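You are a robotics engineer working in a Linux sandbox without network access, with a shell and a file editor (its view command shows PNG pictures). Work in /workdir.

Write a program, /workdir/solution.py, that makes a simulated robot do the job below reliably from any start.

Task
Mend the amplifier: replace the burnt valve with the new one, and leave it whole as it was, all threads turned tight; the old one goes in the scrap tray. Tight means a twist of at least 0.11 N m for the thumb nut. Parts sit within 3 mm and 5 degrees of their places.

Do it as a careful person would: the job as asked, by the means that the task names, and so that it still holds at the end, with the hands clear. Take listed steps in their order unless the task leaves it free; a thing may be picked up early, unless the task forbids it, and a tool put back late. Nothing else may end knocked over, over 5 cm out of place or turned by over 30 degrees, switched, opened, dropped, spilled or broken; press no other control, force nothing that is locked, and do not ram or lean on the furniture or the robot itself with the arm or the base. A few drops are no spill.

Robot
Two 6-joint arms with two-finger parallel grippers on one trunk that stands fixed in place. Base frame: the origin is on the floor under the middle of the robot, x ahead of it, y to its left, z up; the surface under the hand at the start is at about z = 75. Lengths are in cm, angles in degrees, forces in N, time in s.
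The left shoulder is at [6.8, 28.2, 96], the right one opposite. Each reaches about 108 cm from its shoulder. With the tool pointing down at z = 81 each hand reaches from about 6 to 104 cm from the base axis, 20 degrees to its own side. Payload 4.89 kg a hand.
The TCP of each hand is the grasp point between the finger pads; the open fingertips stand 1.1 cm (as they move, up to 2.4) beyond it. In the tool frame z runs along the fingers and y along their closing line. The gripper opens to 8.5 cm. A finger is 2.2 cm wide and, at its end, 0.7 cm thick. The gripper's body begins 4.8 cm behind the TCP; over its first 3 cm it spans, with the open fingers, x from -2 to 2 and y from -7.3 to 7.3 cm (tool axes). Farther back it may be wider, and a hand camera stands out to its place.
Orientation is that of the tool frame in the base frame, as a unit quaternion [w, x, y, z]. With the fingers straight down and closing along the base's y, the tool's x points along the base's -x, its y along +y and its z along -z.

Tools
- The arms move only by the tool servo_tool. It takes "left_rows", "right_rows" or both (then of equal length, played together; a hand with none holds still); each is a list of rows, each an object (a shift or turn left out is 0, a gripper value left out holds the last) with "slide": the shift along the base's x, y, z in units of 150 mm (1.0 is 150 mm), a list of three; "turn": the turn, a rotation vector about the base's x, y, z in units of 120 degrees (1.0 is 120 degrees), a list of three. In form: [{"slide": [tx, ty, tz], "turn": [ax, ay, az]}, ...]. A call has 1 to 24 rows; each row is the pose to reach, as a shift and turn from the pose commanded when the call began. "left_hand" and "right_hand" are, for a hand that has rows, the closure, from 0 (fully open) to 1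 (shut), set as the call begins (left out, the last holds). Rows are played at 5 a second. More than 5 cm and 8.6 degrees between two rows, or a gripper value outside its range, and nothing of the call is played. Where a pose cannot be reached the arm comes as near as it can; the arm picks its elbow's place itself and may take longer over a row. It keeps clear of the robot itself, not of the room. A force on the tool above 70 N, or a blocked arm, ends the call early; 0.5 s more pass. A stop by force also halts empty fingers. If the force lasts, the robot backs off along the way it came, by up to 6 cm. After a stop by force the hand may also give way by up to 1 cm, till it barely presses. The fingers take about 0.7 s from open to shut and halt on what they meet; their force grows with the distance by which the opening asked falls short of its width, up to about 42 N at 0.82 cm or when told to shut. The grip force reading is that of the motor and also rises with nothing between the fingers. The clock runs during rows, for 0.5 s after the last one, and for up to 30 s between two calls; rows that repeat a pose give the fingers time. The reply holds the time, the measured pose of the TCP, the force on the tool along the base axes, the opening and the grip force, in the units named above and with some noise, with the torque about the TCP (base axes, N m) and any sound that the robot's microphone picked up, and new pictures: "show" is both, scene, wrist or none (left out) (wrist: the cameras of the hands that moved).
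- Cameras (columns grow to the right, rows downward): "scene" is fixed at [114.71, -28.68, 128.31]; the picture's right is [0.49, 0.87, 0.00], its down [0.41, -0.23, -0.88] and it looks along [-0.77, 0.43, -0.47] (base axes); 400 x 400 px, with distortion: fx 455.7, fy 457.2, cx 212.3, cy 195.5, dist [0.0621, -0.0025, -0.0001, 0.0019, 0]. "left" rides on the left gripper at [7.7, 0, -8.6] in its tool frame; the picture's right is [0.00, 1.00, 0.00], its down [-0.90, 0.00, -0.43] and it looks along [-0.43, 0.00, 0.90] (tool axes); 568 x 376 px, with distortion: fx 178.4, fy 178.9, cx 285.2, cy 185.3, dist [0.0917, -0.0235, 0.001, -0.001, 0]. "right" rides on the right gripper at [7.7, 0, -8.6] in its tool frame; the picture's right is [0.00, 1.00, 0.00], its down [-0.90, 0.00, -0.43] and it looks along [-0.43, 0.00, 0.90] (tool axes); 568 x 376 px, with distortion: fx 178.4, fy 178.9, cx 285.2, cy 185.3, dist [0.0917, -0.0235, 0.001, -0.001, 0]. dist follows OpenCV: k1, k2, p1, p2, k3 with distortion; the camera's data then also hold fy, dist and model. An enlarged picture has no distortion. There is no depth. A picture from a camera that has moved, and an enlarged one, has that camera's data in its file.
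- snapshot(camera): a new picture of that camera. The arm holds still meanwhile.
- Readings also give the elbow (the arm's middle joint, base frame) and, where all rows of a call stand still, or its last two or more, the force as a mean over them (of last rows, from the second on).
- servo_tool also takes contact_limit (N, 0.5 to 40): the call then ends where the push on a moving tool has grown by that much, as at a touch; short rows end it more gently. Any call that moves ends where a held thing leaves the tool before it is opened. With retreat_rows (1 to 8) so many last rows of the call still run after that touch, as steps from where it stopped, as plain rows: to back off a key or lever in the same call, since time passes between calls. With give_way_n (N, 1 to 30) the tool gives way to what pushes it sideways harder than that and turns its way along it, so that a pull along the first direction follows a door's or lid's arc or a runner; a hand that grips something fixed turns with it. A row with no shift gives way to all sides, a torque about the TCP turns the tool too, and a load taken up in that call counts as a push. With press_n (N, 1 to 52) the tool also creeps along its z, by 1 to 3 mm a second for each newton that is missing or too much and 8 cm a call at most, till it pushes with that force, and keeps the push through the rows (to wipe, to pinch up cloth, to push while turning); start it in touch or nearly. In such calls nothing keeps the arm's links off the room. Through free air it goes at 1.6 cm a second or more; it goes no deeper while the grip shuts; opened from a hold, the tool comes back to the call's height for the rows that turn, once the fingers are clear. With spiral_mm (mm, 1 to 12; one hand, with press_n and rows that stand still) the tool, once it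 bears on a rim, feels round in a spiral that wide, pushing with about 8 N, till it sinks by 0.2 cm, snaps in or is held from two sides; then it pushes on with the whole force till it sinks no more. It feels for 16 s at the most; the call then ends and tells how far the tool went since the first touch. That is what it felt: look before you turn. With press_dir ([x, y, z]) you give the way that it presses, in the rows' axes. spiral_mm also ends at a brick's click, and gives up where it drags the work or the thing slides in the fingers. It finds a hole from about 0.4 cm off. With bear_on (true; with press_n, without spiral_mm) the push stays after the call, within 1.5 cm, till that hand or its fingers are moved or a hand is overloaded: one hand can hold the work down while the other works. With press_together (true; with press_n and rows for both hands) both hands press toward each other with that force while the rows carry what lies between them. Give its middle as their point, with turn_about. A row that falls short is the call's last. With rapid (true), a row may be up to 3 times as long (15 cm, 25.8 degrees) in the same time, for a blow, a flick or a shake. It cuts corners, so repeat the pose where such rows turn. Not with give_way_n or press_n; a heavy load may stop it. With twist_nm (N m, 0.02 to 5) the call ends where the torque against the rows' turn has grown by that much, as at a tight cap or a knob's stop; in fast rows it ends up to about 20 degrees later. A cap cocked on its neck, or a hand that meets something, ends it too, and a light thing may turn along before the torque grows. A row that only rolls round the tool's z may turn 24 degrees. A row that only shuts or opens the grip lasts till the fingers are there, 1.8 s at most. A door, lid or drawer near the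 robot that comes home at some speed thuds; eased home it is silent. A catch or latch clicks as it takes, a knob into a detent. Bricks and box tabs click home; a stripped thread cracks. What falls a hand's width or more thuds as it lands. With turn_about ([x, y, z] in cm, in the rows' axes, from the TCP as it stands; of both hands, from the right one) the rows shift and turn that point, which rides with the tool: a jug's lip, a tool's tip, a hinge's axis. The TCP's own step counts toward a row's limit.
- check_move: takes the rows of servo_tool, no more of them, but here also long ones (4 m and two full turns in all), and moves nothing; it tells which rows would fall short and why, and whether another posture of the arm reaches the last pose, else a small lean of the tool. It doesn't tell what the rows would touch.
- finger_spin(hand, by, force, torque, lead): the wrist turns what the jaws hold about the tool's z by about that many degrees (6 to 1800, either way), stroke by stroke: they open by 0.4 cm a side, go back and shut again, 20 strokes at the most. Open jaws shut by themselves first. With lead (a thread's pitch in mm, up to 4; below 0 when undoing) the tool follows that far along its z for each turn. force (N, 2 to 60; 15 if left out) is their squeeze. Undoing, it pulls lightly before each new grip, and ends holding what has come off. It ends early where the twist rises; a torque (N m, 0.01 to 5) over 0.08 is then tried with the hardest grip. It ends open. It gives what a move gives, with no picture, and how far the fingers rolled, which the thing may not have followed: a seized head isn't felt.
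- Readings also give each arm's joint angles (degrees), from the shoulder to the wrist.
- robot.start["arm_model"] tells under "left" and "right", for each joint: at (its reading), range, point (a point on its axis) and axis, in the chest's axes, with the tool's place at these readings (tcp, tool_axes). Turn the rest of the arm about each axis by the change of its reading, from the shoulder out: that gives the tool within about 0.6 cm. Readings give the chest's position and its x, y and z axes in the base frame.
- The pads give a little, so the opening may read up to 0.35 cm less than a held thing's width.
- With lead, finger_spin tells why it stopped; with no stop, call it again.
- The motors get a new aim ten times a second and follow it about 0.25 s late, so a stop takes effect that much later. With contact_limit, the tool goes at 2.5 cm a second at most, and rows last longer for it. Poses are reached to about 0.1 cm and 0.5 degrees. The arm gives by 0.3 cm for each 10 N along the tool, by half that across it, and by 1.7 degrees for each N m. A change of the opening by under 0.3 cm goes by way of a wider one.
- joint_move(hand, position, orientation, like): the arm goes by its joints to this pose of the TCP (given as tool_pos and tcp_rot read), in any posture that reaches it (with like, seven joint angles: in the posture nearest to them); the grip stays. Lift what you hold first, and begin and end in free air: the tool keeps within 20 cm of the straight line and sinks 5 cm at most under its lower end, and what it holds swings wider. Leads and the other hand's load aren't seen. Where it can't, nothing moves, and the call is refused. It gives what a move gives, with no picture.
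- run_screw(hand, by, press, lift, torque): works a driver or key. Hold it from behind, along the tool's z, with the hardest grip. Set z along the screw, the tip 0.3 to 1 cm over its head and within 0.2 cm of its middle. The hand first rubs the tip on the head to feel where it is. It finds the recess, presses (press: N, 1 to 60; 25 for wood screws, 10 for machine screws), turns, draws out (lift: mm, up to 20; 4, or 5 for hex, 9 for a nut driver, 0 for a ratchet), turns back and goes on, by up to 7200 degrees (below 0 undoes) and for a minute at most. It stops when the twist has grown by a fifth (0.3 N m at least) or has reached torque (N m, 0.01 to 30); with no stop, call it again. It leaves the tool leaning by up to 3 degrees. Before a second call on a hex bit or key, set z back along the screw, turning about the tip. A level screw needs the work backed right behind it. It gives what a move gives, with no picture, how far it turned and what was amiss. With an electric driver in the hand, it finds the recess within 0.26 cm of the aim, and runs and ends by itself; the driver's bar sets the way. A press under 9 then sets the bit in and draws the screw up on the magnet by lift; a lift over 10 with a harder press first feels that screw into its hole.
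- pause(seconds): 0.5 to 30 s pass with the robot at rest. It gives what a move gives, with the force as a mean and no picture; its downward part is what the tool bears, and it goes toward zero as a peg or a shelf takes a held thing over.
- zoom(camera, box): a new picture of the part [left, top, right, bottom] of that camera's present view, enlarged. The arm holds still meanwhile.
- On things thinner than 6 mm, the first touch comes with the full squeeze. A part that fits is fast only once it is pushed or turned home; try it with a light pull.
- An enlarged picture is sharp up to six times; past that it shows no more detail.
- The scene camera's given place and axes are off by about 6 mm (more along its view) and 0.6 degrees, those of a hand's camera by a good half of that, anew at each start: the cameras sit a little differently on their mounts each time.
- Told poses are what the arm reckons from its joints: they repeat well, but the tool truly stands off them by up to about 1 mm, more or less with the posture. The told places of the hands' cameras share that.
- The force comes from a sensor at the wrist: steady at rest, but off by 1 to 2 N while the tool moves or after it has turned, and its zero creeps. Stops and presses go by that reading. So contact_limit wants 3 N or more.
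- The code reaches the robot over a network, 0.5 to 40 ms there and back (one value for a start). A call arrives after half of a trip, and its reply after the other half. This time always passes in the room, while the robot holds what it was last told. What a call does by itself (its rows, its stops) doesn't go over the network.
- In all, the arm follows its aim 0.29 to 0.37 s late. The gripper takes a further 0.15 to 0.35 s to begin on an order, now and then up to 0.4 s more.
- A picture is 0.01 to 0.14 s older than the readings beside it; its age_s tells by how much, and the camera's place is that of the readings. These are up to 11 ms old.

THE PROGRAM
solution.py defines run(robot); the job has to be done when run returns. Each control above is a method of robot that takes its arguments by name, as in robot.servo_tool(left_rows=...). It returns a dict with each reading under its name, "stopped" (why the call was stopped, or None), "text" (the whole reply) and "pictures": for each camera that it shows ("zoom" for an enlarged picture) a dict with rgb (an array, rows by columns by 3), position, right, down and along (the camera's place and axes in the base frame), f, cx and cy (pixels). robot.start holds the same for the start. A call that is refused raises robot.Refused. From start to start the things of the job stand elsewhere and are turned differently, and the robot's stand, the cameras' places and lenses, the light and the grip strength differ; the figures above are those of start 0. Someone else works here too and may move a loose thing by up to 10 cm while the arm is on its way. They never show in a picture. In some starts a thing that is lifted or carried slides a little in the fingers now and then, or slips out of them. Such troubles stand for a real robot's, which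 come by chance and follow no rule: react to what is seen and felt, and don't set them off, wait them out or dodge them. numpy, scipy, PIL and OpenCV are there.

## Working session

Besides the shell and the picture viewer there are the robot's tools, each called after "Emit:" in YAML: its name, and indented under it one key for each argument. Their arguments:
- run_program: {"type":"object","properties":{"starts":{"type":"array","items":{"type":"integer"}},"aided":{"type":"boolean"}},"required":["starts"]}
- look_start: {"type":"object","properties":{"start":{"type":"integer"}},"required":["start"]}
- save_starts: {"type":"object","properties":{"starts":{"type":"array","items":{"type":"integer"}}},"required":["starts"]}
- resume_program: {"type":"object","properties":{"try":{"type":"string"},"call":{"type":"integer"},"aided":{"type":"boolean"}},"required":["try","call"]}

Start 0 reads:
clock: 0.0
left_tool_pos: [54.42, 31.22, 112.2]
left_tcp_rot: [0.0, 0.001, 1.0, 0.0]
left_wrist_force: [0.0, 0.0, 0.0]
left_ft_torque: [0.0, 0.0, 0.0]
left_width: 8.53
left_gripper_force: 0.0
left_joint angles: [-3.1, -1.9, 0.0, 95.0, 93.1, 90.0, -3.2]
left_elbow: [4.61, 41.21, 138.52]
right_tool_pos: [54.69, -12.35, 112.76]
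right_tcp_rot: [0.0, 0.0, 1.0, 0.0]
right_wrist_force: [0.0, 0.0, 0.0]
right_ft_torque: [0.0, 0.0, 0.0]
right_width: 8.53
right_gripper_force: 0.1
right_joint angles: [17.8, 8.4, 0.0, 83.1, 91.6, 90.0, 17.8]
right_elbow: [11.71, -39.4, 138.0]
chest position: [-0.0, 0.0, 96.01]
chest axes: [[1.0, 0.0, 0.0], [0.0, 1.0, 0.0], [0.0, 0.0, 1.0]]
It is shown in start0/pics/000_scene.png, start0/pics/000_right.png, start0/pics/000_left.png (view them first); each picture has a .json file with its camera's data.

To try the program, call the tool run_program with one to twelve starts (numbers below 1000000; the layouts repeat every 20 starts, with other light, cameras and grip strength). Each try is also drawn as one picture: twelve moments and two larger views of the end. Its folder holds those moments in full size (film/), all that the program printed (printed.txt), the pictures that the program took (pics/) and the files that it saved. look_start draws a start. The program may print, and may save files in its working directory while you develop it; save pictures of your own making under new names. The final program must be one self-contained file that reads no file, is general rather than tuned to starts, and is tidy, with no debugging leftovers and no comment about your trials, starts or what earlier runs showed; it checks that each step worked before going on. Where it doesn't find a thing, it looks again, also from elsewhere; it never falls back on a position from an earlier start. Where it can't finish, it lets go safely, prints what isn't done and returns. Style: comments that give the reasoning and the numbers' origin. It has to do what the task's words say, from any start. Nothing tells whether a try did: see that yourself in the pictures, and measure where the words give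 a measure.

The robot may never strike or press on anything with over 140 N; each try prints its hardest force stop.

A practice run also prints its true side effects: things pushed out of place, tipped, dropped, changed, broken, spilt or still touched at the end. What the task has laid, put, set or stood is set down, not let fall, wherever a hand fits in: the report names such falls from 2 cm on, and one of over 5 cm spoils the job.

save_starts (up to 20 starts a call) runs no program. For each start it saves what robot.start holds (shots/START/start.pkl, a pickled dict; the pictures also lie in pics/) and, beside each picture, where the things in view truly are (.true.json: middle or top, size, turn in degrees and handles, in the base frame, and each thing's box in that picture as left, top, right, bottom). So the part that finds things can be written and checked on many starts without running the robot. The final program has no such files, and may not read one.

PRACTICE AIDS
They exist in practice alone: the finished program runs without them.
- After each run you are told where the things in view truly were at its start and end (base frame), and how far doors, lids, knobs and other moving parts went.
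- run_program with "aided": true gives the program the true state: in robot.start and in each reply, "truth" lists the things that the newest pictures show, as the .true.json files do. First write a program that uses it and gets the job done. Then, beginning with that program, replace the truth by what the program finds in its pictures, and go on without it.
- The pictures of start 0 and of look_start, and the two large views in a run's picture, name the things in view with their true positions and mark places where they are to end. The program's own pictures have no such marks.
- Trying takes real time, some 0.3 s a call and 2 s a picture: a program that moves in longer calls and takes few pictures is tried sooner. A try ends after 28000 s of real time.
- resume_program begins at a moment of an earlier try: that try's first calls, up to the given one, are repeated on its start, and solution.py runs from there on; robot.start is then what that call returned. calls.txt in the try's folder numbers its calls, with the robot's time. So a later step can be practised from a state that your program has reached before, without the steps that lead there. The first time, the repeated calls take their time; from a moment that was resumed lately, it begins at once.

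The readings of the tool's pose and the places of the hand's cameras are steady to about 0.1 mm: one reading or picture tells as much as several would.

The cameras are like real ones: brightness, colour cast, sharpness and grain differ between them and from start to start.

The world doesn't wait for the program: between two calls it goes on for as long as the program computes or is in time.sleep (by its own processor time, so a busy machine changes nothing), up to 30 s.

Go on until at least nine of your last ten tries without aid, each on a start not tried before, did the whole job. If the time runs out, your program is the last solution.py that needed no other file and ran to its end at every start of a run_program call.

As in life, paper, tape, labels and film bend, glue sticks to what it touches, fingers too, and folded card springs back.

```bash
cd /workdir; ls -laR . | head -50; cat start0/pics/*.json; nproc; free -g; python3 -V
```

```text
.:
total 16
drwxr-xr-x  4 agent agent 4096 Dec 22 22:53 .
drwxr-xr-x 22 root  root  4096 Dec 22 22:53 ..
drwxr-xr-x  2 agent agent 4096 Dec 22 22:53 pics
drwxr-xr-x  3 agent agent 4096 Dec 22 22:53 start0

./pics:
total 8
drwxr-xr-x 2 agent agent 4096 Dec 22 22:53 .
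drwxr-xr-x 4 agent agent 4096 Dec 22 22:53 ..

./start0:
total 12
drwxr-xr-x 3 agent agent 4096 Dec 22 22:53 .
drwxr-xr-x 4 agent agent 4096 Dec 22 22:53 ..
drwxr-xr-x 2 agent agent 4096 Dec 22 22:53 pics

./start0/pics:
total 832
drwxr-xr-x 2 agent agent   4096 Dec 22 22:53 .
drwxr-xr-x 3 agent agent   4096 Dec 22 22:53 ..
-rw-r--r-- 1 agent agent    270 Jan  1  1970 000_left.json
-rw-r--r-- 1 agent agent 325391 Jan  1  1970 000_left.png
-rw-r--r-- 1 agent agent    270 Jan  1  1970 000_right.json
-rw-r--r-- 1 agent agent 260155 Jan  1  1970 000_right.png
-rw-r--r-- 1 agent agent    276 Jan  1  1970 000_scene.json
-rw-r--r-- 1 agent agent 238625 Jan  1  1970 000_scene.png
{"position": [46.75, 31.24, 120.77], "right": [0.0016, 1.0, -0.0004], "down": [0.902, -0.0013, 0.4317], "along": [0.4317, -0.0011, -0.902], "f": 178.4, "cx": 285.2, "cy": 185.3, "fy": 178.9, "dist": [0.0917, -0.0235, 0.001, -0.001, 0], "model": "radial", "age_s": 0.035}{"position": [47.01, -12.23, 121.41], "right": [0.0013, 1.0, 0.0002], "down": [0.9023, -0.0012, 0.431], "along": [0.431, -0.0004, -0.9023], "f": 178.4, "cx": 285.2, "cy": 185.3, "fy": 178.9, "dist": [0.0917, -0.0235, 0.001, -0.001, 0], "model": "radial", "age_s": 0.038}{"position": [114.71, -28.68, 128.31], "right": [0.4918, 0.8707, 0.0], "down": [0.4105, -0.2319, -0.8819], "along": [-0.7678, 0.4337, -0.4715], "f": 455.7, "cx": 212.3, "cy": 195.5, "fy": 457.2, "dist": [0.0621, -0.0025, -0.0001, 0.0019, 0], "model": "radial", "age_s": 0.044}2
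               total        used        free      shared  buff/cache   available
Mem:               3           0           3           0           0           3
Swap:              0           0           0
Python 3.13.15
```

View /workdir/start0/pics/000_scene.png

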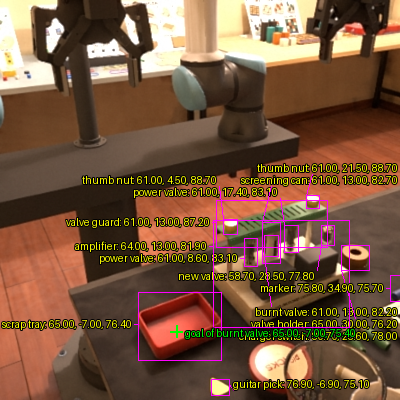

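View /workdir/start0/pics/000_right.png

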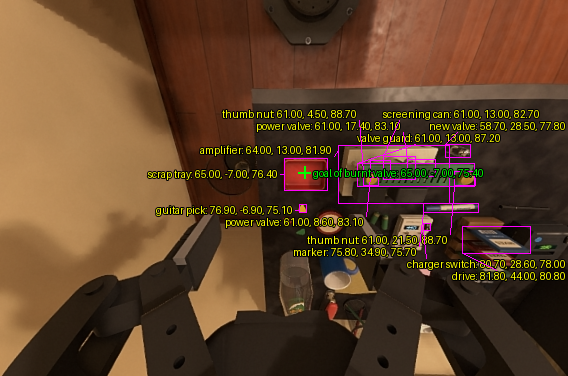

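View /workdir/start0/pics/000_left.png

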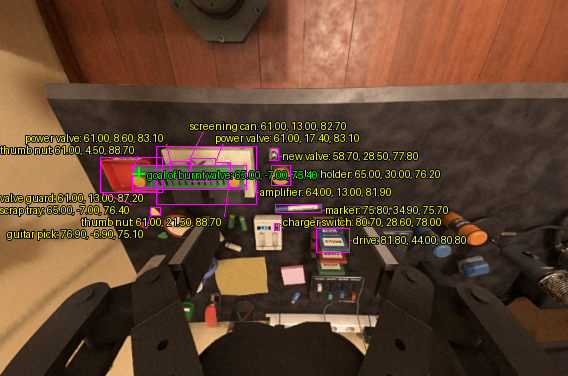

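Emit:
save_starts:
  starts: [0,1,2,3,4,5,6,7,8,9,10,11,12,13,14,15,16,17,18,19]

```text
shots/0: start.pkl, pics/000_scene.true.json, pics/000_right.true.json, pics/000_left.true.json
shots/1: start.pkl, pics/000_scene.true.json, pics/000_right.true.json, pics/000_left.true.json
shots/2: start.pkl, pics/000_scene.true.json, pics/000_right.true.json, pics/000_left.true.json
shots/3: start.pkl, pics/000_scene.true.json, pics/000_right.true.json, pics/000_left.true.json
shots/4: start.pkl, pics/000_scene.true.json, pics/000_right.true.json, pics/000_left.true.json
shots/5: start.pkl, pics/000_scene.true.json, pics/000_right.true.json, pics/000_left.true.json
shots/6: start.pkl, pics/000_scene.true.json, pics/000_right.true.json, pics/000_left.true.json
shots/7: start.pkl, pics/000_scene.true.json, pics/000_right.true.json, pics/000_left.true.json
shots/8: start.pkl, pics/000_scene.true.json, pics/000_right.true.json, pics/000_left.true.json
shots/9: start.pkl, pics/000_scene.true.json, pics/000_right.true.json, pics/000_left.true.json
shots/10: start.pkl, pics/000_scene.true.json, pics/000_right.true.json, pics/000_left.true.json
shots/11: start.pkl, pics/000_scene.true.json, pics/000_right.true.json, pics/000_left.true.json
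shots/12: start.pkl, pics/000_scene.true.json, pics/000_right.true.json, pics/000_left.true.json
shots/13: start.pkl, pics/000_scene.true.json, pics/000_right.true.json, pics/000_left.true.json
shots/14: start.pkl, pics/000_scene.true.json, pics/000_right.true.json, pics/000_left.true.json
shots/15: start.pkl, pics/000_scene.true.json, pics/000_right.true.json, pics/000_left.true.json
shots/16: start.pkl, pics/000_scene.true.json, pics/000_right.true.json, pics/000_left.true.json
shots/17: start.pkl, pics/000_scene.true.json, pics/000_right.true.json, pics/000_left.true.json
shots/18: start.pkl, pics/000_scene.true.json, pics/000_right.true.json, pics/000_left.true.json
shots/19: start.pkl, pics/000_scene.true.json, pics/000_right.true.json, pics/000_left.true.json
```

```bash
cd /workdir; ls -R shots/0; cat shots/0/pics/000_left.true.json; echo; cat shots/0/pics/000_scene.true.json; python3 -c "
import pickle
s=pickle.load(open('shots/0/start.pkl','rb'))
for k,v in s.items():
    if k=='pictures':
        for c,p in v.items(): print(c,{a:(b if a!='rgb' else b.shape) for a,b in p.items()})
    else: print(k,v)
"; pip list 2>/dev/null
```

```text
shots/0:
pics
start.pkl

shots/0/pics:
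000_left.json
000_left.png
000_left.true.json
000_right.json
000_right.png
000_right.true.json
000_scene.json
000_scene.png
000_scene.true.json
{"time_s": 0.0, "things": [{"name": "valve guard", "centre": [61.0, 13.0, 87.2], "size": [20.0, 4.4, 1.5], "yaw": -90.0, "tilt": 0, "foot_top_z": [86.5, 88.0], "box": [132, 165, 246, 189]}, {"name": "new valve", "centre": [58.7, 28.5, 77.8], "size": [2.1, 2.1, 5.7], "yaw": -166.0, "tilt": 0, "foot_top_z": [75.0, 80.7], "box": [269, 148, 278, 160]}, {"name": "power valve", "centre": [61.0, 17.4, 83.1], "size": [2.1, 2.1, 7.5], "yaw": -90.0, "tilt": 0, "foot_top_z": [79.3, 86.8], "box": [215, 162, 230, 179]}, {"name": "power valve", "centre": [61.0, 8.6, 83.1], "size": [2.1, 2.1, 7.5], "yaw": -90.0, "tilt": 0, "foot_top_z": [79.3, 86.8], "box": [170, 161, 191, 179]}, {"name": "screening can", "centre": [61.0, 13.0, 82.7], "size": [3.0, 3.0, 7.0], "yaw": -90.0, "tilt": 0, "foot_top_z": [79.2, 86.2], "box": [190, 158, 215, 181]}, {"name": "thumb nut", "centre": [61.0, 21.5, 88.7], "size": [2.2, 2.2, 1.5], "yaw": -90.0, "tilt": 0, "foot_top_z": [88.0, 89.5], "box": [228, 173, 241, 187]}, {"name": "thumb nut", "centre": [61.0, 4.5, 88.7], "size": [2.2, 2.2, 1.5], "yaw": -90.0, "tilt": 0, "foot_top_z": [88.0, 89.5], "box": [132, 173, 151, 187]}, {"name": "burnt valve", "centre": [61.0, 13.0, 82.2], "size": [2.1, 2.1, 5.7], "yaw": -90.0, "tilt": 0, "foot_top_z": [79.3, 85.0]}, {"name": "scrap", "top": [65.0, -7.0, 75.4], "size": [10.4, 7.9], "yaw": -90.0}, {"name": "valve holder", "centre": [65.0, 30.0, 76.2], "size": [4.8, 4.8, 2.5], "yaw": -90.0, "tilt": 0, "foot_top_z": [75.0, 77.5], "box": [271, 165, 290, 185]}, {"name": "scrap tray", "centre": [65.0, -7.0, 76.4], "size": [11.0, 8.5, 2.8], "yaw": -90.0, "tilt": 0, "foot_top_z": [75.0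, 77.8], "box": [100, 157, 162, 192]}, {"name": "amplifier", "centre": [64.0, 13.0, 81.9], "size": [20.0, 12.5, 13.9], "yaw": -90.0, "tilt": 0, "foot_top_z": [75.0, 88.9], "box": [156, 146, 256, 204]}, {"name": "marker", "centre": [75.8, 34.9, 75.7], "size": [13.3, 1.7, 1.5], "yaw": -86.0, "tilt": 11, "foot_top_z": [74.8, 76.6], "box": [275, 204, 321, 212]}, {"name": "charger switch", "centre": [80.7, 28.6, 78.0], "handles": [[81.3, 28.6, 78.5]], "moves": "turns", "axis": [0.0, 1.0, 0.0], "pivot": [80.8, 28.6, 77.7], "now": -12.0, "shut_open": [-12.0, 12.0], "box": [274, 223, 279, 230]}, {"name": "drive", "centre": [81.8, 44.0, 80.8], "size": [7.0, 1.0, 10.0], "yaw": -90.0, "tilt": 0, "foot_top_z": [75.8, 85.8], "box": [316, 228, 349, 252]}, {"name": "guitar pick", "centre": [76.9, -6.9, 75.1], "size": [2.4, 2.9, 0.1], "yaw": -90.0, "tilt": 0, "foot_top_z": [75.0, 75.1], "box": [150, 207, 160, 215]}]}
{"time_s": 0.0, "things": [{"name": "valve guard", "centre": [61.0, 13.0, 87.2], "size": [20.0, 4.4, 1.5], "yaw": -90.0, "tilt": 0, "foot_top_z": [86.5, 88.0], "box": [216, 200, 327, 247]}, {"name": "new valve", "centre": [58.7, 28.5, 77.8], "size": [2.1, 2.1, 5.7], "yaw": -166.0, "tilt": 0, "foot_top_z": [75.0, 80.7], "box": [321, 225, 334, 245]}, {"name": "power valve", "centre": [61.0, 17.4, 83.1], "size": [2.1, 2.1, 7.5], "yaw": -90.0, "tilt": 0, "foot_top_z": [79.3, 86.8], "box": [284, 225, 298, 252]}, {"name": "power valve", "centre": [61.0, 8.6, 83.1], "size": [2.1, 2.1, 7.5], "yaw": -90.0, "tilt": 0, "foot_top_z": [79.3, 86.8], "box": [244, 238, 257, 266]}, {"name": "screening can", "centre": [61.0, 13.0, 82.7], "size": [3.0, 3.0, 7.0], "yaw": -90.0, "tilt": 0, "foot_top_z": [79.2, 86.2], "box": [262, 222, 280, 263]}, {"name": "thumb nut", "centre": [61.0, 21.5, 88.7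], "size": [2.2, 2.2, 1.5], "yaw": -90.0, "tilt": 0, "foot_top_z": [88.0, 89.5], "box": [306, 195, 319, 208]}, {"name": "thumb nut", "centre": [61.0, 4.5, 88.7], "size": [2.2, 2.2, 1.5], "yaw": -90.0, "tilt": 0, "foot_top_z": [88.0, 89.5], "box": [223, 219, 237, 234]}, {"name": "burnt valve", "centre": [61.0, 13.0, 82.2], "size": [2.1, 2.1, 5.7], "yaw": -90.0, "tilt": 0, "foot_top_z": [79.3, 85.0], "box": [264, 235, 278, 256]}, {"name": "scrap", "top": [65.0, -7.0, 75.4], "size": [10.4, 7.9], "yaw": -90.0}, {"name": "valve holder", "centre": [65.0, 30.0, 76.2], "size": [4.8, 4.8, 2.5], "yaw": -90.0, "tilt": 0, "foot_top_z": [75.0, 77.5], "box": [341, 245, 369, 270]}, {"name": "scrap tray", "centre": [65.0, -7.0, 76.4], "size": [11.0, 8.5, 2.8], "yaw": -90.0, "tilt": 0, "foot_top_z": [75.0, 77.8], "box": [138, 292, 221, 360]}, {"name": "amplifier", "centre": [64.0, 13.0, 81.9], "size": [20.0, 12.5, 13.9], "yaw": -90.0, "tilt": 0, "foot_top_z": [75.0, 88.9], "box": [213, 220, 349, 327]}, {"name": "marker", "centre": [75.8, 34.9, 75.7], "size": [13.3, 1.7, 1.5], "yaw": -86.0, "tilt": 11, "foot_top_z": [74.8, 76.6], "box": [390, 275, 427, 301]}, {"name": "charger switch", "centre": [80.7, 28.6, 78.0], "handles": [[81.3, 28.6, 78.5]], "moves": "turns", "axis": [0.0, 1.0, 0.0], "pivot": [80.8, 28.6, 77.7], "now": -12.0, "shut_open": [-12.0, 12.0], "box": [414, 297, 427, 307]}, {"name": "drive", "centre": [81.8, 44.0, 80.8], "size": [7.0, 1.0, 10.0], "yaw": -90.0, "tilt": 0, "foot_top_z": [75.8, 85.8]}, {"name": "guitar pick", "centre": [76.9, -6.9, 75.1], "size": [2.4, 2.9, 0.1], "yaw": -90.0, "tilt": 0, "foot_top_z": [75.0, 75.1], "box": [211, 379, 229, 395]}]}stopped None
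text clock: 0.0
left_tool_pos: [54.42, 31.22, 112.2]
left_tcp_rot: [0.0, 0.001, 1.0, 0.0]
left_wrist_force: [0.0, 0.0, 0.0]
left_ft_torque: [0.0, 0.0, 0.0]
left_width: 8.53
left_gripper_force: 0.0
left_joint angles: [-3.1, -1.9, 0.0, 95.0, 93.1, 90.0, -3.2]
left_elbow: [4.61, 41.21, 138.52]
right_tool_pos: [54.69, -12.35, 112.76]
right_tcp_rot: [0.0, 0.0, 1.0, 0.0]
right_wrist_force: [0.0, 0.0, 0.0]
right_ft_torque: [0.0, 0.0, 0.0]
right_width: 8.53
right_gripper_force: 0.1
right_joint angles: [17.8, 8.4, 0.0, 83.1, 91.6, 90.0, 17.8]
right_elbow: [11.71, -39.4, 138.0]
chest position: [-0.0, 0.0, 96.01]
chest axes: [[1.0, 0.0, 0.0], [0.0, 1.0, 0.0], [0.0, 0.0, 1.0]]
clock 0.0
left_tool_pos [54.42, 31.22, 112.2]
left_tcp_rot [0.0, 0.001, 1.0, 0.0]
left_wrist_force [0.0, 0.0, 0.0]
left_ft_torque [0.0, 0.0, 0.0]
left_width 8.53
left_gripper_force 0.0
left_joint angles [-3.1, -1.9, 0.0, 95.0, 93.1, 90.0, -3.2]
left_elbow [4.61, 41.21, 138.52]
right_tool_pos [54.69, -12.35, 112.76]
right_tcp_rot [0.0, 0.0, 1.0, 0.0]
right_wrist_force [0.0, 0.0, 0.0]
right_ft_torque [0.0, 0.0, 0.0]
right_width 8.53
right_gripper_force 0.1
right_joint angles [17.8, 8.4, 0.0, 83.1, 91.6, 90.0, 17.8]
right_elbow [11.71, -39.4, 138.0]
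chest position [-0.0, 0.0, 96.01]
chest axes [[1.0, 0.0, 0.0], [0.0, 1.0, 0.0], [0.0, 0.0, 1.0]]
scene {'position': array([114.71, -28.68, 128.31]), 'right': array([0.4918, 0.8707, 0.    ]), 'down': array([ 0.4105, -0.2319, -0.8819]), 'along': array([-0.7678,  0.4337, -0.4715]), 'f': 455.7, 'cx': 212.3, 'cy': 195.5, 'fy': 457.2, 'dist': array([ 0.0621, -0.0025, -0.0001,  0.0019,  0.    ]), 'model': 'radial', 'age_s': 0.044, 'rgb': (400, 400, 3)}
right {'position': array([ 47.01, -12.23, 121.41]), 'right': array([1.3e-03, 1.0e+00, 2.0e-04]), 'down': array([ 0.9023, -0.0012,  0.431 ]), 'along': array([ 4.310e-01, -4.000e-04, -9.023e-01]), 'f': 178.4, 'cx': 285.2, 'cy': 185.3, 'fy': 178.9, 'dist': array([ 0.0917, -0.0235,  0.001 , -0.001 ,  0.    ]), 'model': 'radial', 'age_s': 0.038, 'rgb': (376, 568, 3)}
left {'position': array([ 46.75,  31.24, 120.77]), 'right': array([ 1.6e-03,  1.0e+00, -4.0e-04]), 'down': array([ 0.902 , -0.0013,  0.4317]), 'along': array([ 0.4317, -0.0011, -0.902 ]), 'f': 178.4, 'cx': 285.2, 'cy': 185.3, 'fy': 178.9, 'dist': array([ 0.0917, -0.0235,  0.001 , -0.001 ,  0.    ]), 'model': 'radial', 'age_s': 0.035, 'rgb': (376, 568, 3)}
arm_model {'left': {'at': [-3.14, -1.91, 0.0, 95.0, 93.14, 89.96, -3.19], 'range': [[-170.0, 170.0], [-95.0, 112.0], [0.0, 0.0], [2.0, 164.0], [-66.0, 273.0], [-170.0, 170.0], [-175.0, 175.0]], 'point': [[6.0, 42.0, 0.0], [6.76, 28.22, 0.0], [6.76, 28.22, 0.0], [4.63, 41.22, 42.48], [43.71, 43.37, 40.36], [44.41, 30.68, 40.36], [54.4, 31.23, 30.37]], 'axis': [[0.0, 0.0, -1.0], [-0.0547, 0.9985, 0.0], [0.0, 0.0, 0.0], [-0.0547, 0.9985, 0.0], [0.0547, -0.9985, 0.0], [0.9985, 0.0547, 0.0007], [-0.0008, 0.0006, 1.0]], 'slides': [False, False, False, False, False, False, False], 'tcp': [54.41, 31.22, 16.16], 'tool_axes': [[-1.0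, 0.0009, -0.0008], [0.0009, 1.0, -0.0006], [0.0008, -0.0006, -1.0]]}, 'right': {'at': [17.77, 8.44, 0.0, 83.14, 91.58, 90.0, 17.81], 'range': [[-170.0, 170.0], [-95.0, 112.0], [0.0, 0.0], [2.0, 164.0], [-66.0, 273.0], [-170.0, 170.0], [-175.0, 175.0]], 'point': [[6.0, -42.0, 0.0], [1.79, -28.86, 0.0], [1.79, -28.86, 0.0], [11.73, -39.43, 42.04], [49.05, -27.47, 40.95], [45.17, -15.38, 40.95], [54.69, -12.33, 30.95]], 'axis': [[0.0, 0.0, 1.0], [-0.3052, 0.9523, 0.0], [0.0, 0.0, 0.0], [-0.3052, 0.9523, 0.0], [0.3052, -0.9523, 0.0], [-0.9523, -0.3052, 0.0001], [-0.0001, 0.0, -1.0]], 'slides': [False, False, False, False, False, False, False], 'tcp': [54.69, -12.33, 16.75], 'tool_axes': [[-1.0, 0.0007, 0.0001], [0.0007, 1.0, 0.0], [-0.0001, 0.0, -1.0]]}}
```

```bash
cd /workdir; cat > /tmp/tab.py <<'E'
import json,pickle,glob
for s in range(20):
    T={}
    for c in ['scene','left','right']:
        d=json.load(open(f'shots/{s}/pics/000_{c}.true.json'))
        for t in d['things']:
            k=(t['name'],tuple(t.get('centre',t.get('top'))))
            T.setdefault(k,[t,[]])
            if 'box' in t: T[k][1].append(c[0])
    st=pickle.load(open(f'shots/{s}/start.pkl','rb'))
    print('== start',s,st['left_tool_pos'],st['right_tool_pos'],st['chest position'],st['pictures']['scene']['position'], st['left_tcp_rot'])
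    for k,(t,cs) in sorted(T.items()):
        print('   ',k[0],k[1],t.get('size'),t.get('yaw'),t.get('tilt'),t.get('foot_top_z'),''.join(cs))
E
python3 /tmp/tab.py > /tmp/tab.txt; head -150 /tmp/tab.txt
```

```text
== start 0 [54.42, 31.22, 112.2] [54.69, -12.35, 112.76] [-0.0, 0.0, 96.01] [114.71 -28.68 128.31] [0.0, 0.001, 1.0, 0.0]
    amplifier (64.0, 13.0, 81.9) [20.0, 12.5, 13.9] -90.0 0 [75.0, 88.9] slr
    burnt valve (61.0, 13.0, 82.2) [2.1, 2.1, 5.7] -90.0 0 [79.3, 85.0] s
    charger switch (80.7, 28.6, 78.0) None None None None slr
    drive (81.8, 44.0, 80.8) [7.0, 1.0, 10.0] -90.0 0 [75.8, 85.8] lr
    guitar pick (76.9, -6.9, 75.1) [2.4, 2.9, 0.1] -90.0 0 [75.0, 75.1] slr
    marker (75.8, 34.9, 75.7) [13.3, 1.7, 1.5] -86.0 11 [74.8, 76.6] slr
    new valve (58.7, 28.5, 77.8) [2.1, 2.1, 5.7] -166.0 0 [75.0, 80.7] slr
    power valve (61.0, 8.6, 83.1) [2.1, 2.1, 7.5] -90.0 0 [79.3, 86.8] slr
    power valve (61.0, 17.4, 83.1) [2.1, 2.1, 7.5] -90.0 0 [79.3, 86.8] slr
    scrap (65.0, -7.0, 75.4) [10.4, 7.9] -90.0 None None 
    scrap tray (65.0, -7.0, 76.4) [11.0, 8.5, 2.8] -90.0 0 [75.0, 77.8] slr
    screening can (61.0, 13.0, 82.7) [3.0, 3.0, 7.0] -90.0 0 [79.2, 86.2] slr
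    thumb nut (61.0, 4.5, 88.7) [2.2, 2.2, 1.5] -90.0 0 [88.0, 89.5] slr
    thumb nut (61.0, 21.5, 88.7) [2.2, 2.2, 1.5] -90.0 0 [88.0, 89.5] slr
    valve guard (61.0, 13.0, 87.2) [20.0, 4.4, 1.5] -90.0 0 [86.5, 88.0] slr
    valve holder (65.0, 30.0, 76.2) [4.8, 4.8, 2.5] -90.0 0 [75.0, 77.5] sl
== start 1 [47.5, 29.63, 113.57] [50.95, -23.47, 116.89] [0.02, 0.01, 96.02] [  2.94  61.2  111.4 ] [0.0, 0.001, 1.0, 0.0]
    burnt valve (66.0, 8.0, 82.2) [2.1, 2.1, 5.7] -90.0 0 [79.3, 85.0] sl
    new valve (64.0, 32.0, 77.8) [2.1, 2.1, 5.7] -64.0 0 [75.0, 80.7] slr
    power valve (66.0, 3.6, 83.1) [2.1, 2.1, 7.5] -90.0 0 [79.3, 86.8] slr
    power valve (66.0, 12.4, 83.1) [2.1, 2.1, 7.5] -90.0 0 [79.3, 86.8] slr
    scrap (70.0, -12.0, 75.4) [10.4, 7.9] -90.0 None None 
    screening can (66.0, 8.0, 82.7) [3.0, 3.0, 7.0] -90.0 0 [79.2, 86.2] slr
    thumb nut (66.0, -0.5, 88.7) [2.2, 2.2, 1.5] -90.0 0 [88.0, 89.5] slr
    thumb nut (66.0, 16.5, 88.7) [2.2, 2.2, 1.5] -90.0 0 [88.0, 89.5] slr
    valve guard (66.0, 8.0, 87.2) [20.0, 4.4, 1.5] -90.0 0 [86.5, 88.0] slr
    valve holder (70.0, 25.0, 76.2) [4.8, 4.8, 2.5] -90.0 0 [75.0, 77.5] slr
== start 2 [58.95, 33.86, 107.0] [54.37, -13.65, 110.86] [-0.0, 0.01, 96.02] [129.47 -39.79 120.4 ] [0.0, 0.0, 1.0, 0.0]
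    amplifier (79.0, 8.0, 81.9) [20.0, 12.5, 13.9] -90.0 0 [75.0, 88.9] slr
    burnt valve (76.0, 8.0, 82.2) [2.1, 2.1, 5.7] -90.0 0 [79.3, 85.0] sl
    marker (90.8, 29.8, 75.7) [13.3, 1.7, 1.5] -86.0 11 [74.8, 76.6] slr
    new valve (69.0, 26.0, 77.8) [2.1, 2.1, 5.7] -72.0 0 [75.0, 80.7] slr
    power valve (76.0, 3.6, 83.1) [2.1, 2.1, 7.5] -90.0 0 [79.3, 86.8] sl
    power valve (76.0, 12.4, 83.1) [2.1, 2.1, 7.5] -90.0 0 [79.3, 86.8] slr
    scrap (80.0, -12.0, 75.4) [10.4, 7.9] -90.0 None None 
    scrap tray (80.0, -12.0, 76.4) [11.0, 8.5, 2.8] -90.0 0 [75.0, 77.8] slr
    screening can (76.0, 8.0, 82.7) [3.0, 3.0, 7.0] -90.0 0 [79.2, 86.2] sl
    thumb nut (76.0, -0.5, 88.7) [2.2, 2.2, 1.5] -90.0 0 [88.0, 89.5] slr
    thumb nut (76.0, 16.5, 88.7) [2.2, 2.2, 1.5] -90.0 0 [88.0, 89.5] sr
    valve guard (76.0, 8.0, 87.2) [20.0, 4.4, 1.5] -90.0 0 [86.5, 88.0] slr
    valve holder (80.0, 25.0, 76.2) [4.8, 4.8, 2.5] -90.0 0 [75.0, 77.5] slr
== start 3 [49.64, 36.06, 112.89] [54.37, -13.67, 115.2] [0.0, -0.01, 96.01] [ 22.02  74.34 116.09] [0.001, 0.001, 1.0, 0.0]
    burnt valve (71.0, 18.0, 82.2) [2.1, 2.1, 5.7] -90.0 0 [79.3, 85.0] sr
    new valve (65.7, 35.2, 77.8) [2.1, 2.1, 5.7] -170.0 0 [75.0, 80.7] slr
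    power valve (71.0, 13.6, 83.1) [2.1, 2.1, 7.5] -90.0 0 [79.3, 86.8] slr
    power valve (71.0, 22.4, 83.1) [2.1, 2.1, 7.5] -90.0 0 [79.3, 86.8] slr
    scrap (75.0, -2.0, 75.4) [10.4, 7.9] -90.0 None None 
    screening can (71.0, 18.0, 82.7) [3.0, 3.0, 7.0] -90.0 0 [79.2, 86.2] slr
    thumb nut (71.0, 9.5, 88.7) [2.2, 2.2, 1.5] -90.0 0 [88.0, 89.5] slr
    thumb nut (71.0, 26.5, 88.7) [2.2, 2.2, 1.5] -90.0 0 [88.0, 89.5] slr
    valve guard (71.0, 18.0, 87.2) [20.0, 4.4, 1.5] -90.0 0 [86.5, 88.0] slr
    valve holder (75.0, 35.0, 76.2) [4.8, 4.8, 2.5] -90.0 0 [75.0, 77.5] slr
== start 4 [60.0, 35.63, 117.64] [53.39, -17.05, 111.48] [0.02, -0.01, 96.0] [ 13.86 -53.05 120.73] [0.001, 0.0, 1.0, -0.001]
    burnt valve (61.0, 13.0, 82.2) [2.1, 2.1, 5.7] -90.0 0 [79.3, 85.0] s
    drive (81.8, 44.0, 80.8) [7.0, 1.0, 10.0] -90.0 0 [75.8, 85.8] slr
    guitar pick (76.9, -6.9, 75.1) [2.4, 2.9, 0.1] -90.0 0 [75.0, 75.1] slr
    marker (75.8, 34.8, 75.7) [13.3, 1.7, 1.5] -86.0 11 [74.8, 76.6] lr
    new valve (61.5, 40.4, 77.8) [2.1, 2.1, 5.7] -11.0 0 [75.0, 80.7] slr
    power valve (61.0, 8.6, 83.1) [2.1, 2.1, 7.5] -90.0 0 [79.3, 86.8] slr
    power valve (61.0, 17.4, 83.1) [2.1, 2.1, 7.5] -90.0 0 [79.3, 86.8] sr
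    scrap (61.0, -4.2, 75.4) [10.4, 7.9] 164.0 None None 
    scrap tray (61.0, -4.2, 76.4) [11.0, 8.5, 2.8] 164.0 0 [75.0, 77.8] slr
    screening can (61.0, 13.0, 82.7) [3.0, 3.0, 7.0] -90.0 0 [79.2, 86.2] slr
    thumb nut (61.0, 4.5, 88.7) [2.2, 2.2, 1.5] -90.0 0 [88.0, 89.5] slr
    thumb nut (61.0, 21.5, 88.7) [2.2, 2.2, 1.5] -90.0 0 [88.0, 89.5] slr
    valve guard (61.0, 13.0, 87.2) [20.0, 4.4, 1.5] -90.0 0 [86.5, 88.0] slr
    valve holder (65.0, 30.0, 76.2) [4.8, 4.8, 2.5] -90.0 0 [75.0, 77.5] slr
== start 5 [50.38, 24.53, 117.72] [55.05, -10.38, 109.82] [-0.0, 0.01, 96.0] [ 17.45  64.99 127.22] [0.0, 0.001, 1.0, 0.0]
    amplifier (69.0, 13.0, 81.9) [20.0, 12.5, 13.9] -90.0 0 [75.0, 88.9] slr
    burnt valve (66.0, 13.0, 82.2) [2.1, 2.1, 5.7] -90.0 0 [79.3, 85.0] slr
    guitar pick (81.9, -6.9, 75.1) [2.4, 2.9, 0.1] -90.0 0 [75.0, 75.1] lr
    new valve (59.6, 0.6, 77.8) [2.1, 2.1, 5.7] 40.0 0 [75.0, 80.7] slr
    power valve (66.0, 8.6, 83.1) [2.1, 2.1, 7.5] -90.0 0 [79.3, 86.8] slr
    power valve (66.0, 17.4, 83.1) [2.1, 2.1, 7.5] -90.0 0 [79.3, 86.8] slr
    scrap (70.0, -7.0, 75.4) [10.4, 7.9] -90.0 None None 
    scrap tray (70.0, -7.0, 76.4) [11.0, 8.5, 2.8] -90.0 0 [75.0, 77.8] slr
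    screening can (66.0, 13.0, 82.7) [3.0, 3.0, 7.0] -90.0 0 [79.2, 86.2] slr
    thumb nut (66.0, 4.5, 88.7) [2.2, 2.2, 1.5] -90.0 0 [88.0, 89.5] slr
    thumb nut (66.0, 21.5, 88.7) [2.2, 2.2, 1.5] -90.0 0 [88.0, 89.5] slr
    valve guard (66.0, 13.0, 87.2) [20.0, 4.4, 1.5] -90.0 0 [86.5, 88.0] slr
== start 6 [60.17, 42.0, 108.04] [55.53, -7.98, 107.92] [0.01, -0.0, 96.0] [ 43.29  89.22 118.07] [0.0, 0.0, 1.0, 0.0]
    amplifier (79.0, 18.0, 81.9) [20.0, 12.5, 13.9] -90.0 0 [75.0, 88.9] slr
    burnt valve (76.0, 18.0, 82.2) [2.1, 2.1, 5.7] -90.0 0 [79.3, 85.0] slr
    marker (90.8, 39.8, 75.7) [13.3, 1.7, 1.5] -86.0 11 [74.8, 76.6] slr
    new valve (84.8, 34.7, 77.8) [2.1, 2.1, 5.7] -50.0 0 [75.0, 80.7] sl
    power valve (76.0, 13.6, 83.1) [2.1, 2.1, 7.5] -90.0 0 [79.3, 86.8] sl
    power valve (76.0, 22.4, 83.1) [2.1, 2.1, 7.5] -90.0 0 [79.3, 86.8] slr
    scrap (74.9, -0.4, 75.4) [10.4, 7.9] 135.0 None None 
    scrap tray (74.9, -0.4, 76.4) [11.0, 8.5, 2.8] 135.0 0 [75.0, 77.8] slr
    screening can (76.0, 18.0, 82.7) [3.0, 3.0, 7.0] -90.0 0 [79.2, 86.2] slr
    thumb nut (76.0, 9.5, 88.7) [2.2, 2.2, 1.5] -90.0 0 [88.0, 89.5] sl
    thumb nut (76.0, 26.5, 88.7) [2.2, 2.2, 1.5] -90.0 0 [88.0, 89.5] sr
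    valve guard (76.0, 18.0, 87.2) [20.0, 4.4, 1.5] -90.0 0 [86.5, 88.0] slr
    valve holder (80.0, 35.0, 76.2) [4.8, 4.8, 2.5] -90.0 0 [75.0, 77.5] slr
== start 7 [52.77, 19.23, 113.24] [54.4, -31.61, 114.77] [0.01, -0.0, 95.99] [114.83 -56.81 116.51] [0.0, -0.002, 1.0, -0.001]
    amplifier (69.0, -2.0, 81.9) [20.0, 12.5, 13.9] -90.0 0 [75.0, 88.9] slr
    burnt valve (66.0, -2.0, 82.2) [2.1, 2.1, 5.7] -90.0 0 [79.3, 85.0] sl
    new valve (58.4, -7.2, 77.8) [2.1, 2.1, 5.7] -124.0 0 [75.0, 80.7] slr
    power valve (66.0, -6.4, 83.1) [2.1, 2.1, 7.5] -90.0 0 [79.3, 86.8] slr
    power valve (66.0, 2.4, 83.1) [2.1, 2.1, 7.5] -90.0 0 [79.3, 86.8] slr
    scrap (70.0, -22.0, 75.4) [10.4, 7.9] -90.0 None None 
    scrap tray (70.0, -22.0, 76.4) [11.0, 8.5, 2.8] -90.0 0 [75.0, 77.8] slr
    screening can (66.0, -2.0, 82.7) [3.0, 3.0, 7.0] -90.0 0 [79.2, 86.2] slr
    thumb nut (66.0, -10.5, 88.7) [2.2, 2.2, 1.5] -90.0 0 [88.0, 89.5] slr
    thumb nut (66.0, 6.5, 88.7) [2.2, 2.2, 1.5] -90.0 0 [88.0, 89.5] slr
    valve guard (66.0, -2.0, 87.2) [20.0, 4.4, 1.5] -90.0 0 [86.5, 88.0] slr
    valve holder (70.0, 15.0, 76.2) [4.8, 4.8, 2.5] -90.0 0 [75.0, 77.5] slr
== start 8 [53.09, 18.1, 111.14] [51.13, -22.92, 111.77] [0.0, -0.0, 96.0] [114.39 -43.17 122.24] [0.001, 0.0, 1.0, 0.0]
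    amplifier (64.0, 3.0, 81.9) [20.0, 12.5, 13.9] -90.0 0 [75.0, 88.9] slr
    burnt valve (61.0, 3.0, 82.2) [2.1, 2.1, 5.7] -90.0 0 [79.3, 85.0] s
    charger switch (80.7, 18.6, 78.0) None None None None slr
    drive (81.8, 34.0, 80.8) [7.0, 1.0, 10.0] -90.0 0 [75.8, 85.8] lr
    marker (75.8, 24.8, 75.7) [13.3, 1.7, 1.5] -86.0 11 [74.8, 76.6] slr
    new valve (58.4, 19.2, 77.8) [2.1, 2.1, 5.7] -108.0 0 [75.0, 80.7] slr
    power valve (61.0, -1.4, 83.1) [2.1, 2.1, 7.5] -90.0 0 [79.3, 86.8] slr
    power valve (61.0, 7.4, 83.1) [2.1, 2.1, 7.5] -90.0 0 [79.3, 86.8] slr
    scrap (65.0, -17.0, 75.4) [10.4, 7.9] -90.0 None None 
    scrap tray (65.0, -17.0, 76.4) [11.0, 8.5, 2.8] -90.0 0 [75.0, 77.8] slr
    screening can (61.0, 3.0, 82.7) [3.0, 3.0, 7.0] -90.0 0 [79.2, 86.2] slr
    thumb nut (61.0, -5.5, 88.7) [2.2, 2.2, 1.5] -90.0 0 [88.0, 89.5] slr
    thumb nut (61.0, 11.5, 88.7) [2.2, 2.2, 1.5] -90.0 0 [88.0, 89.5] slr
    valve guard (61.0, 3.0, 87.2) [20.0, 4.4, 1.5] -90.0 0 [86.5, 88.0] slr
    valve holder (65.0, 20.0, 76.2) [4.8, 4.8, 2.5] -90.0 0 [75.0, 77.5] slr
== start 9 [56.51, 24.01, 110.42] [65.83, -38.59, 108.21] [0.01, 0.01, 96.0] [ 24.1   60.24 121.69] [-0.001, 0.0, 1.0, 0.0]
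    burnt valve (66.0, -2.0, 82.2) [2.1, 2.1, 5.7] -90.0 0 [79.3, 85.0] s
    drive (86.8, 29.0, 80.8) [7.0, 1.0, 10.0] -90.0 0 [75.8, 85.8] lr
    guitar pick (81.9, -21.9, 75.1) [2.4, 2.9, 0.1] -90.0 0 [75.0, 75.1] lr
    guitar pick (86.3, -26.5, 75.1) [2.4, 2.9, 0.1] -40.0 0 [75.0, 75.1] slr
    marker (80.8, 19.8, 75.7) [13.3, 1.7, 1.5] -86.0 11 [74.8, 76.6] slr
    new valve (58.1, 8.3, 77.8) [2.1, 2.1, 5.7] 4.0 0 [75.0, 80.7] slr
    power valve (66.0, -6.4, 83.1) [2.1, 2.1, 7.5] -90.0 0 [79.3, 86.8] slr
    power valve (66.0, 2.4, 83.1) [2.1, 2.1, 7.5] -90.0 0 [79.3, 86.8] sl
    scrap (65.9, -19.4, 75.4) [10.4, 7.9] -22.0 None None 
    scrap tray (65.9, -19.4, 76.4) [11.0, 8.5, 2.8] -22.0 0 [75.0, 77.8] slr
    screening can (66.0, -2.0, 82.7) [3.0, 3.0, 7.0] -90.0 0 [79.2, 86.2] slr
    thumb nut (66.0, -10.5, 88.7) [2.2, 2.2, 1.5] -90.0 0 [88.0, 89.5] slr
    thumb nut (66.0, 6.5, 88.7) [2.2, 2.2, 1.5] -90.0 0 [88.0, 89.5] slr
    tin lid (85.0, -14.0, 77.8) [8.2, 8.1, 1.0] -90.0 0 [77.3, 78.3] slr
    valve guard (66.0, -2.0, 87.2) [20.0, 4.4, 1.5] -90.0 0 [86.5, 88.0] slr
    valve holder (70.0, 15.0, 76.2) [4.8, 4.8, 2.5] -90.0 0 [75.0, 77.5] sl
== start 10 [50.6, 24.36, 115.53] [54.14, -14.29, 113.52] [-0.01, -0.01, 96.01] [  3.52  56.76 128.72] [0.0, -0.002, 1.0, -0.001]
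    burnt valve (71.0, 13.0, 82.2) [2.1, 2.1, 5.7] -90.0 0 [79.3, 85.0] slr
    new valve (72.2, 36.6, 77.8) [2.1, 2.1, 5.7] -133.0 0 [75.0, 80.7] slr
    power valve (71.0, 8.6, 83.1) [2.1, 2.1, 7.5] -90.0 0 [79.3, 86.8] slr
    power valve (71.0, 17.4, 83.1) [2.1, 2.1, 7.5] -90.0 0 [79.3, 86.8] slr
    scrap (69.2, -4.3, 75.4) [10.4, 7.9] -17.0 None None 
    scrap tray (69.2, -4.3, 76.4) [11.0, 8.5, 2.8] -17.0 0 [75.0, 77.8] slr
    screening can (71.0, 13.0, 82.7) [3.0, 3.0, 7.0] -90.0 0 [79.2, 86.2] slr
    thumb nut (71.0, 4.5, 88.7) [2.2, 2.2, 1.5] -90.0 0 [88.0, 89.5] sr
```

```bash
cd /workdir; mkdir -p view; python3 -c "
from PIL import Image
for c,(w,h),n in [('scene',(400,400),5),('left',(568,376),4),('right',(568,376),4)]:
    rows=(20+n-1)//n
    im=Image.new('RGB',(w*n,h*rows))
    for s in range(20):
        im.paste(Image.open(f'shots/{s}/pics/000_{c}.png'),((s%n)*w,(s//n)*h))
    im.save(f'view/all_{c}.png')
"
```

```text
(no output)
```

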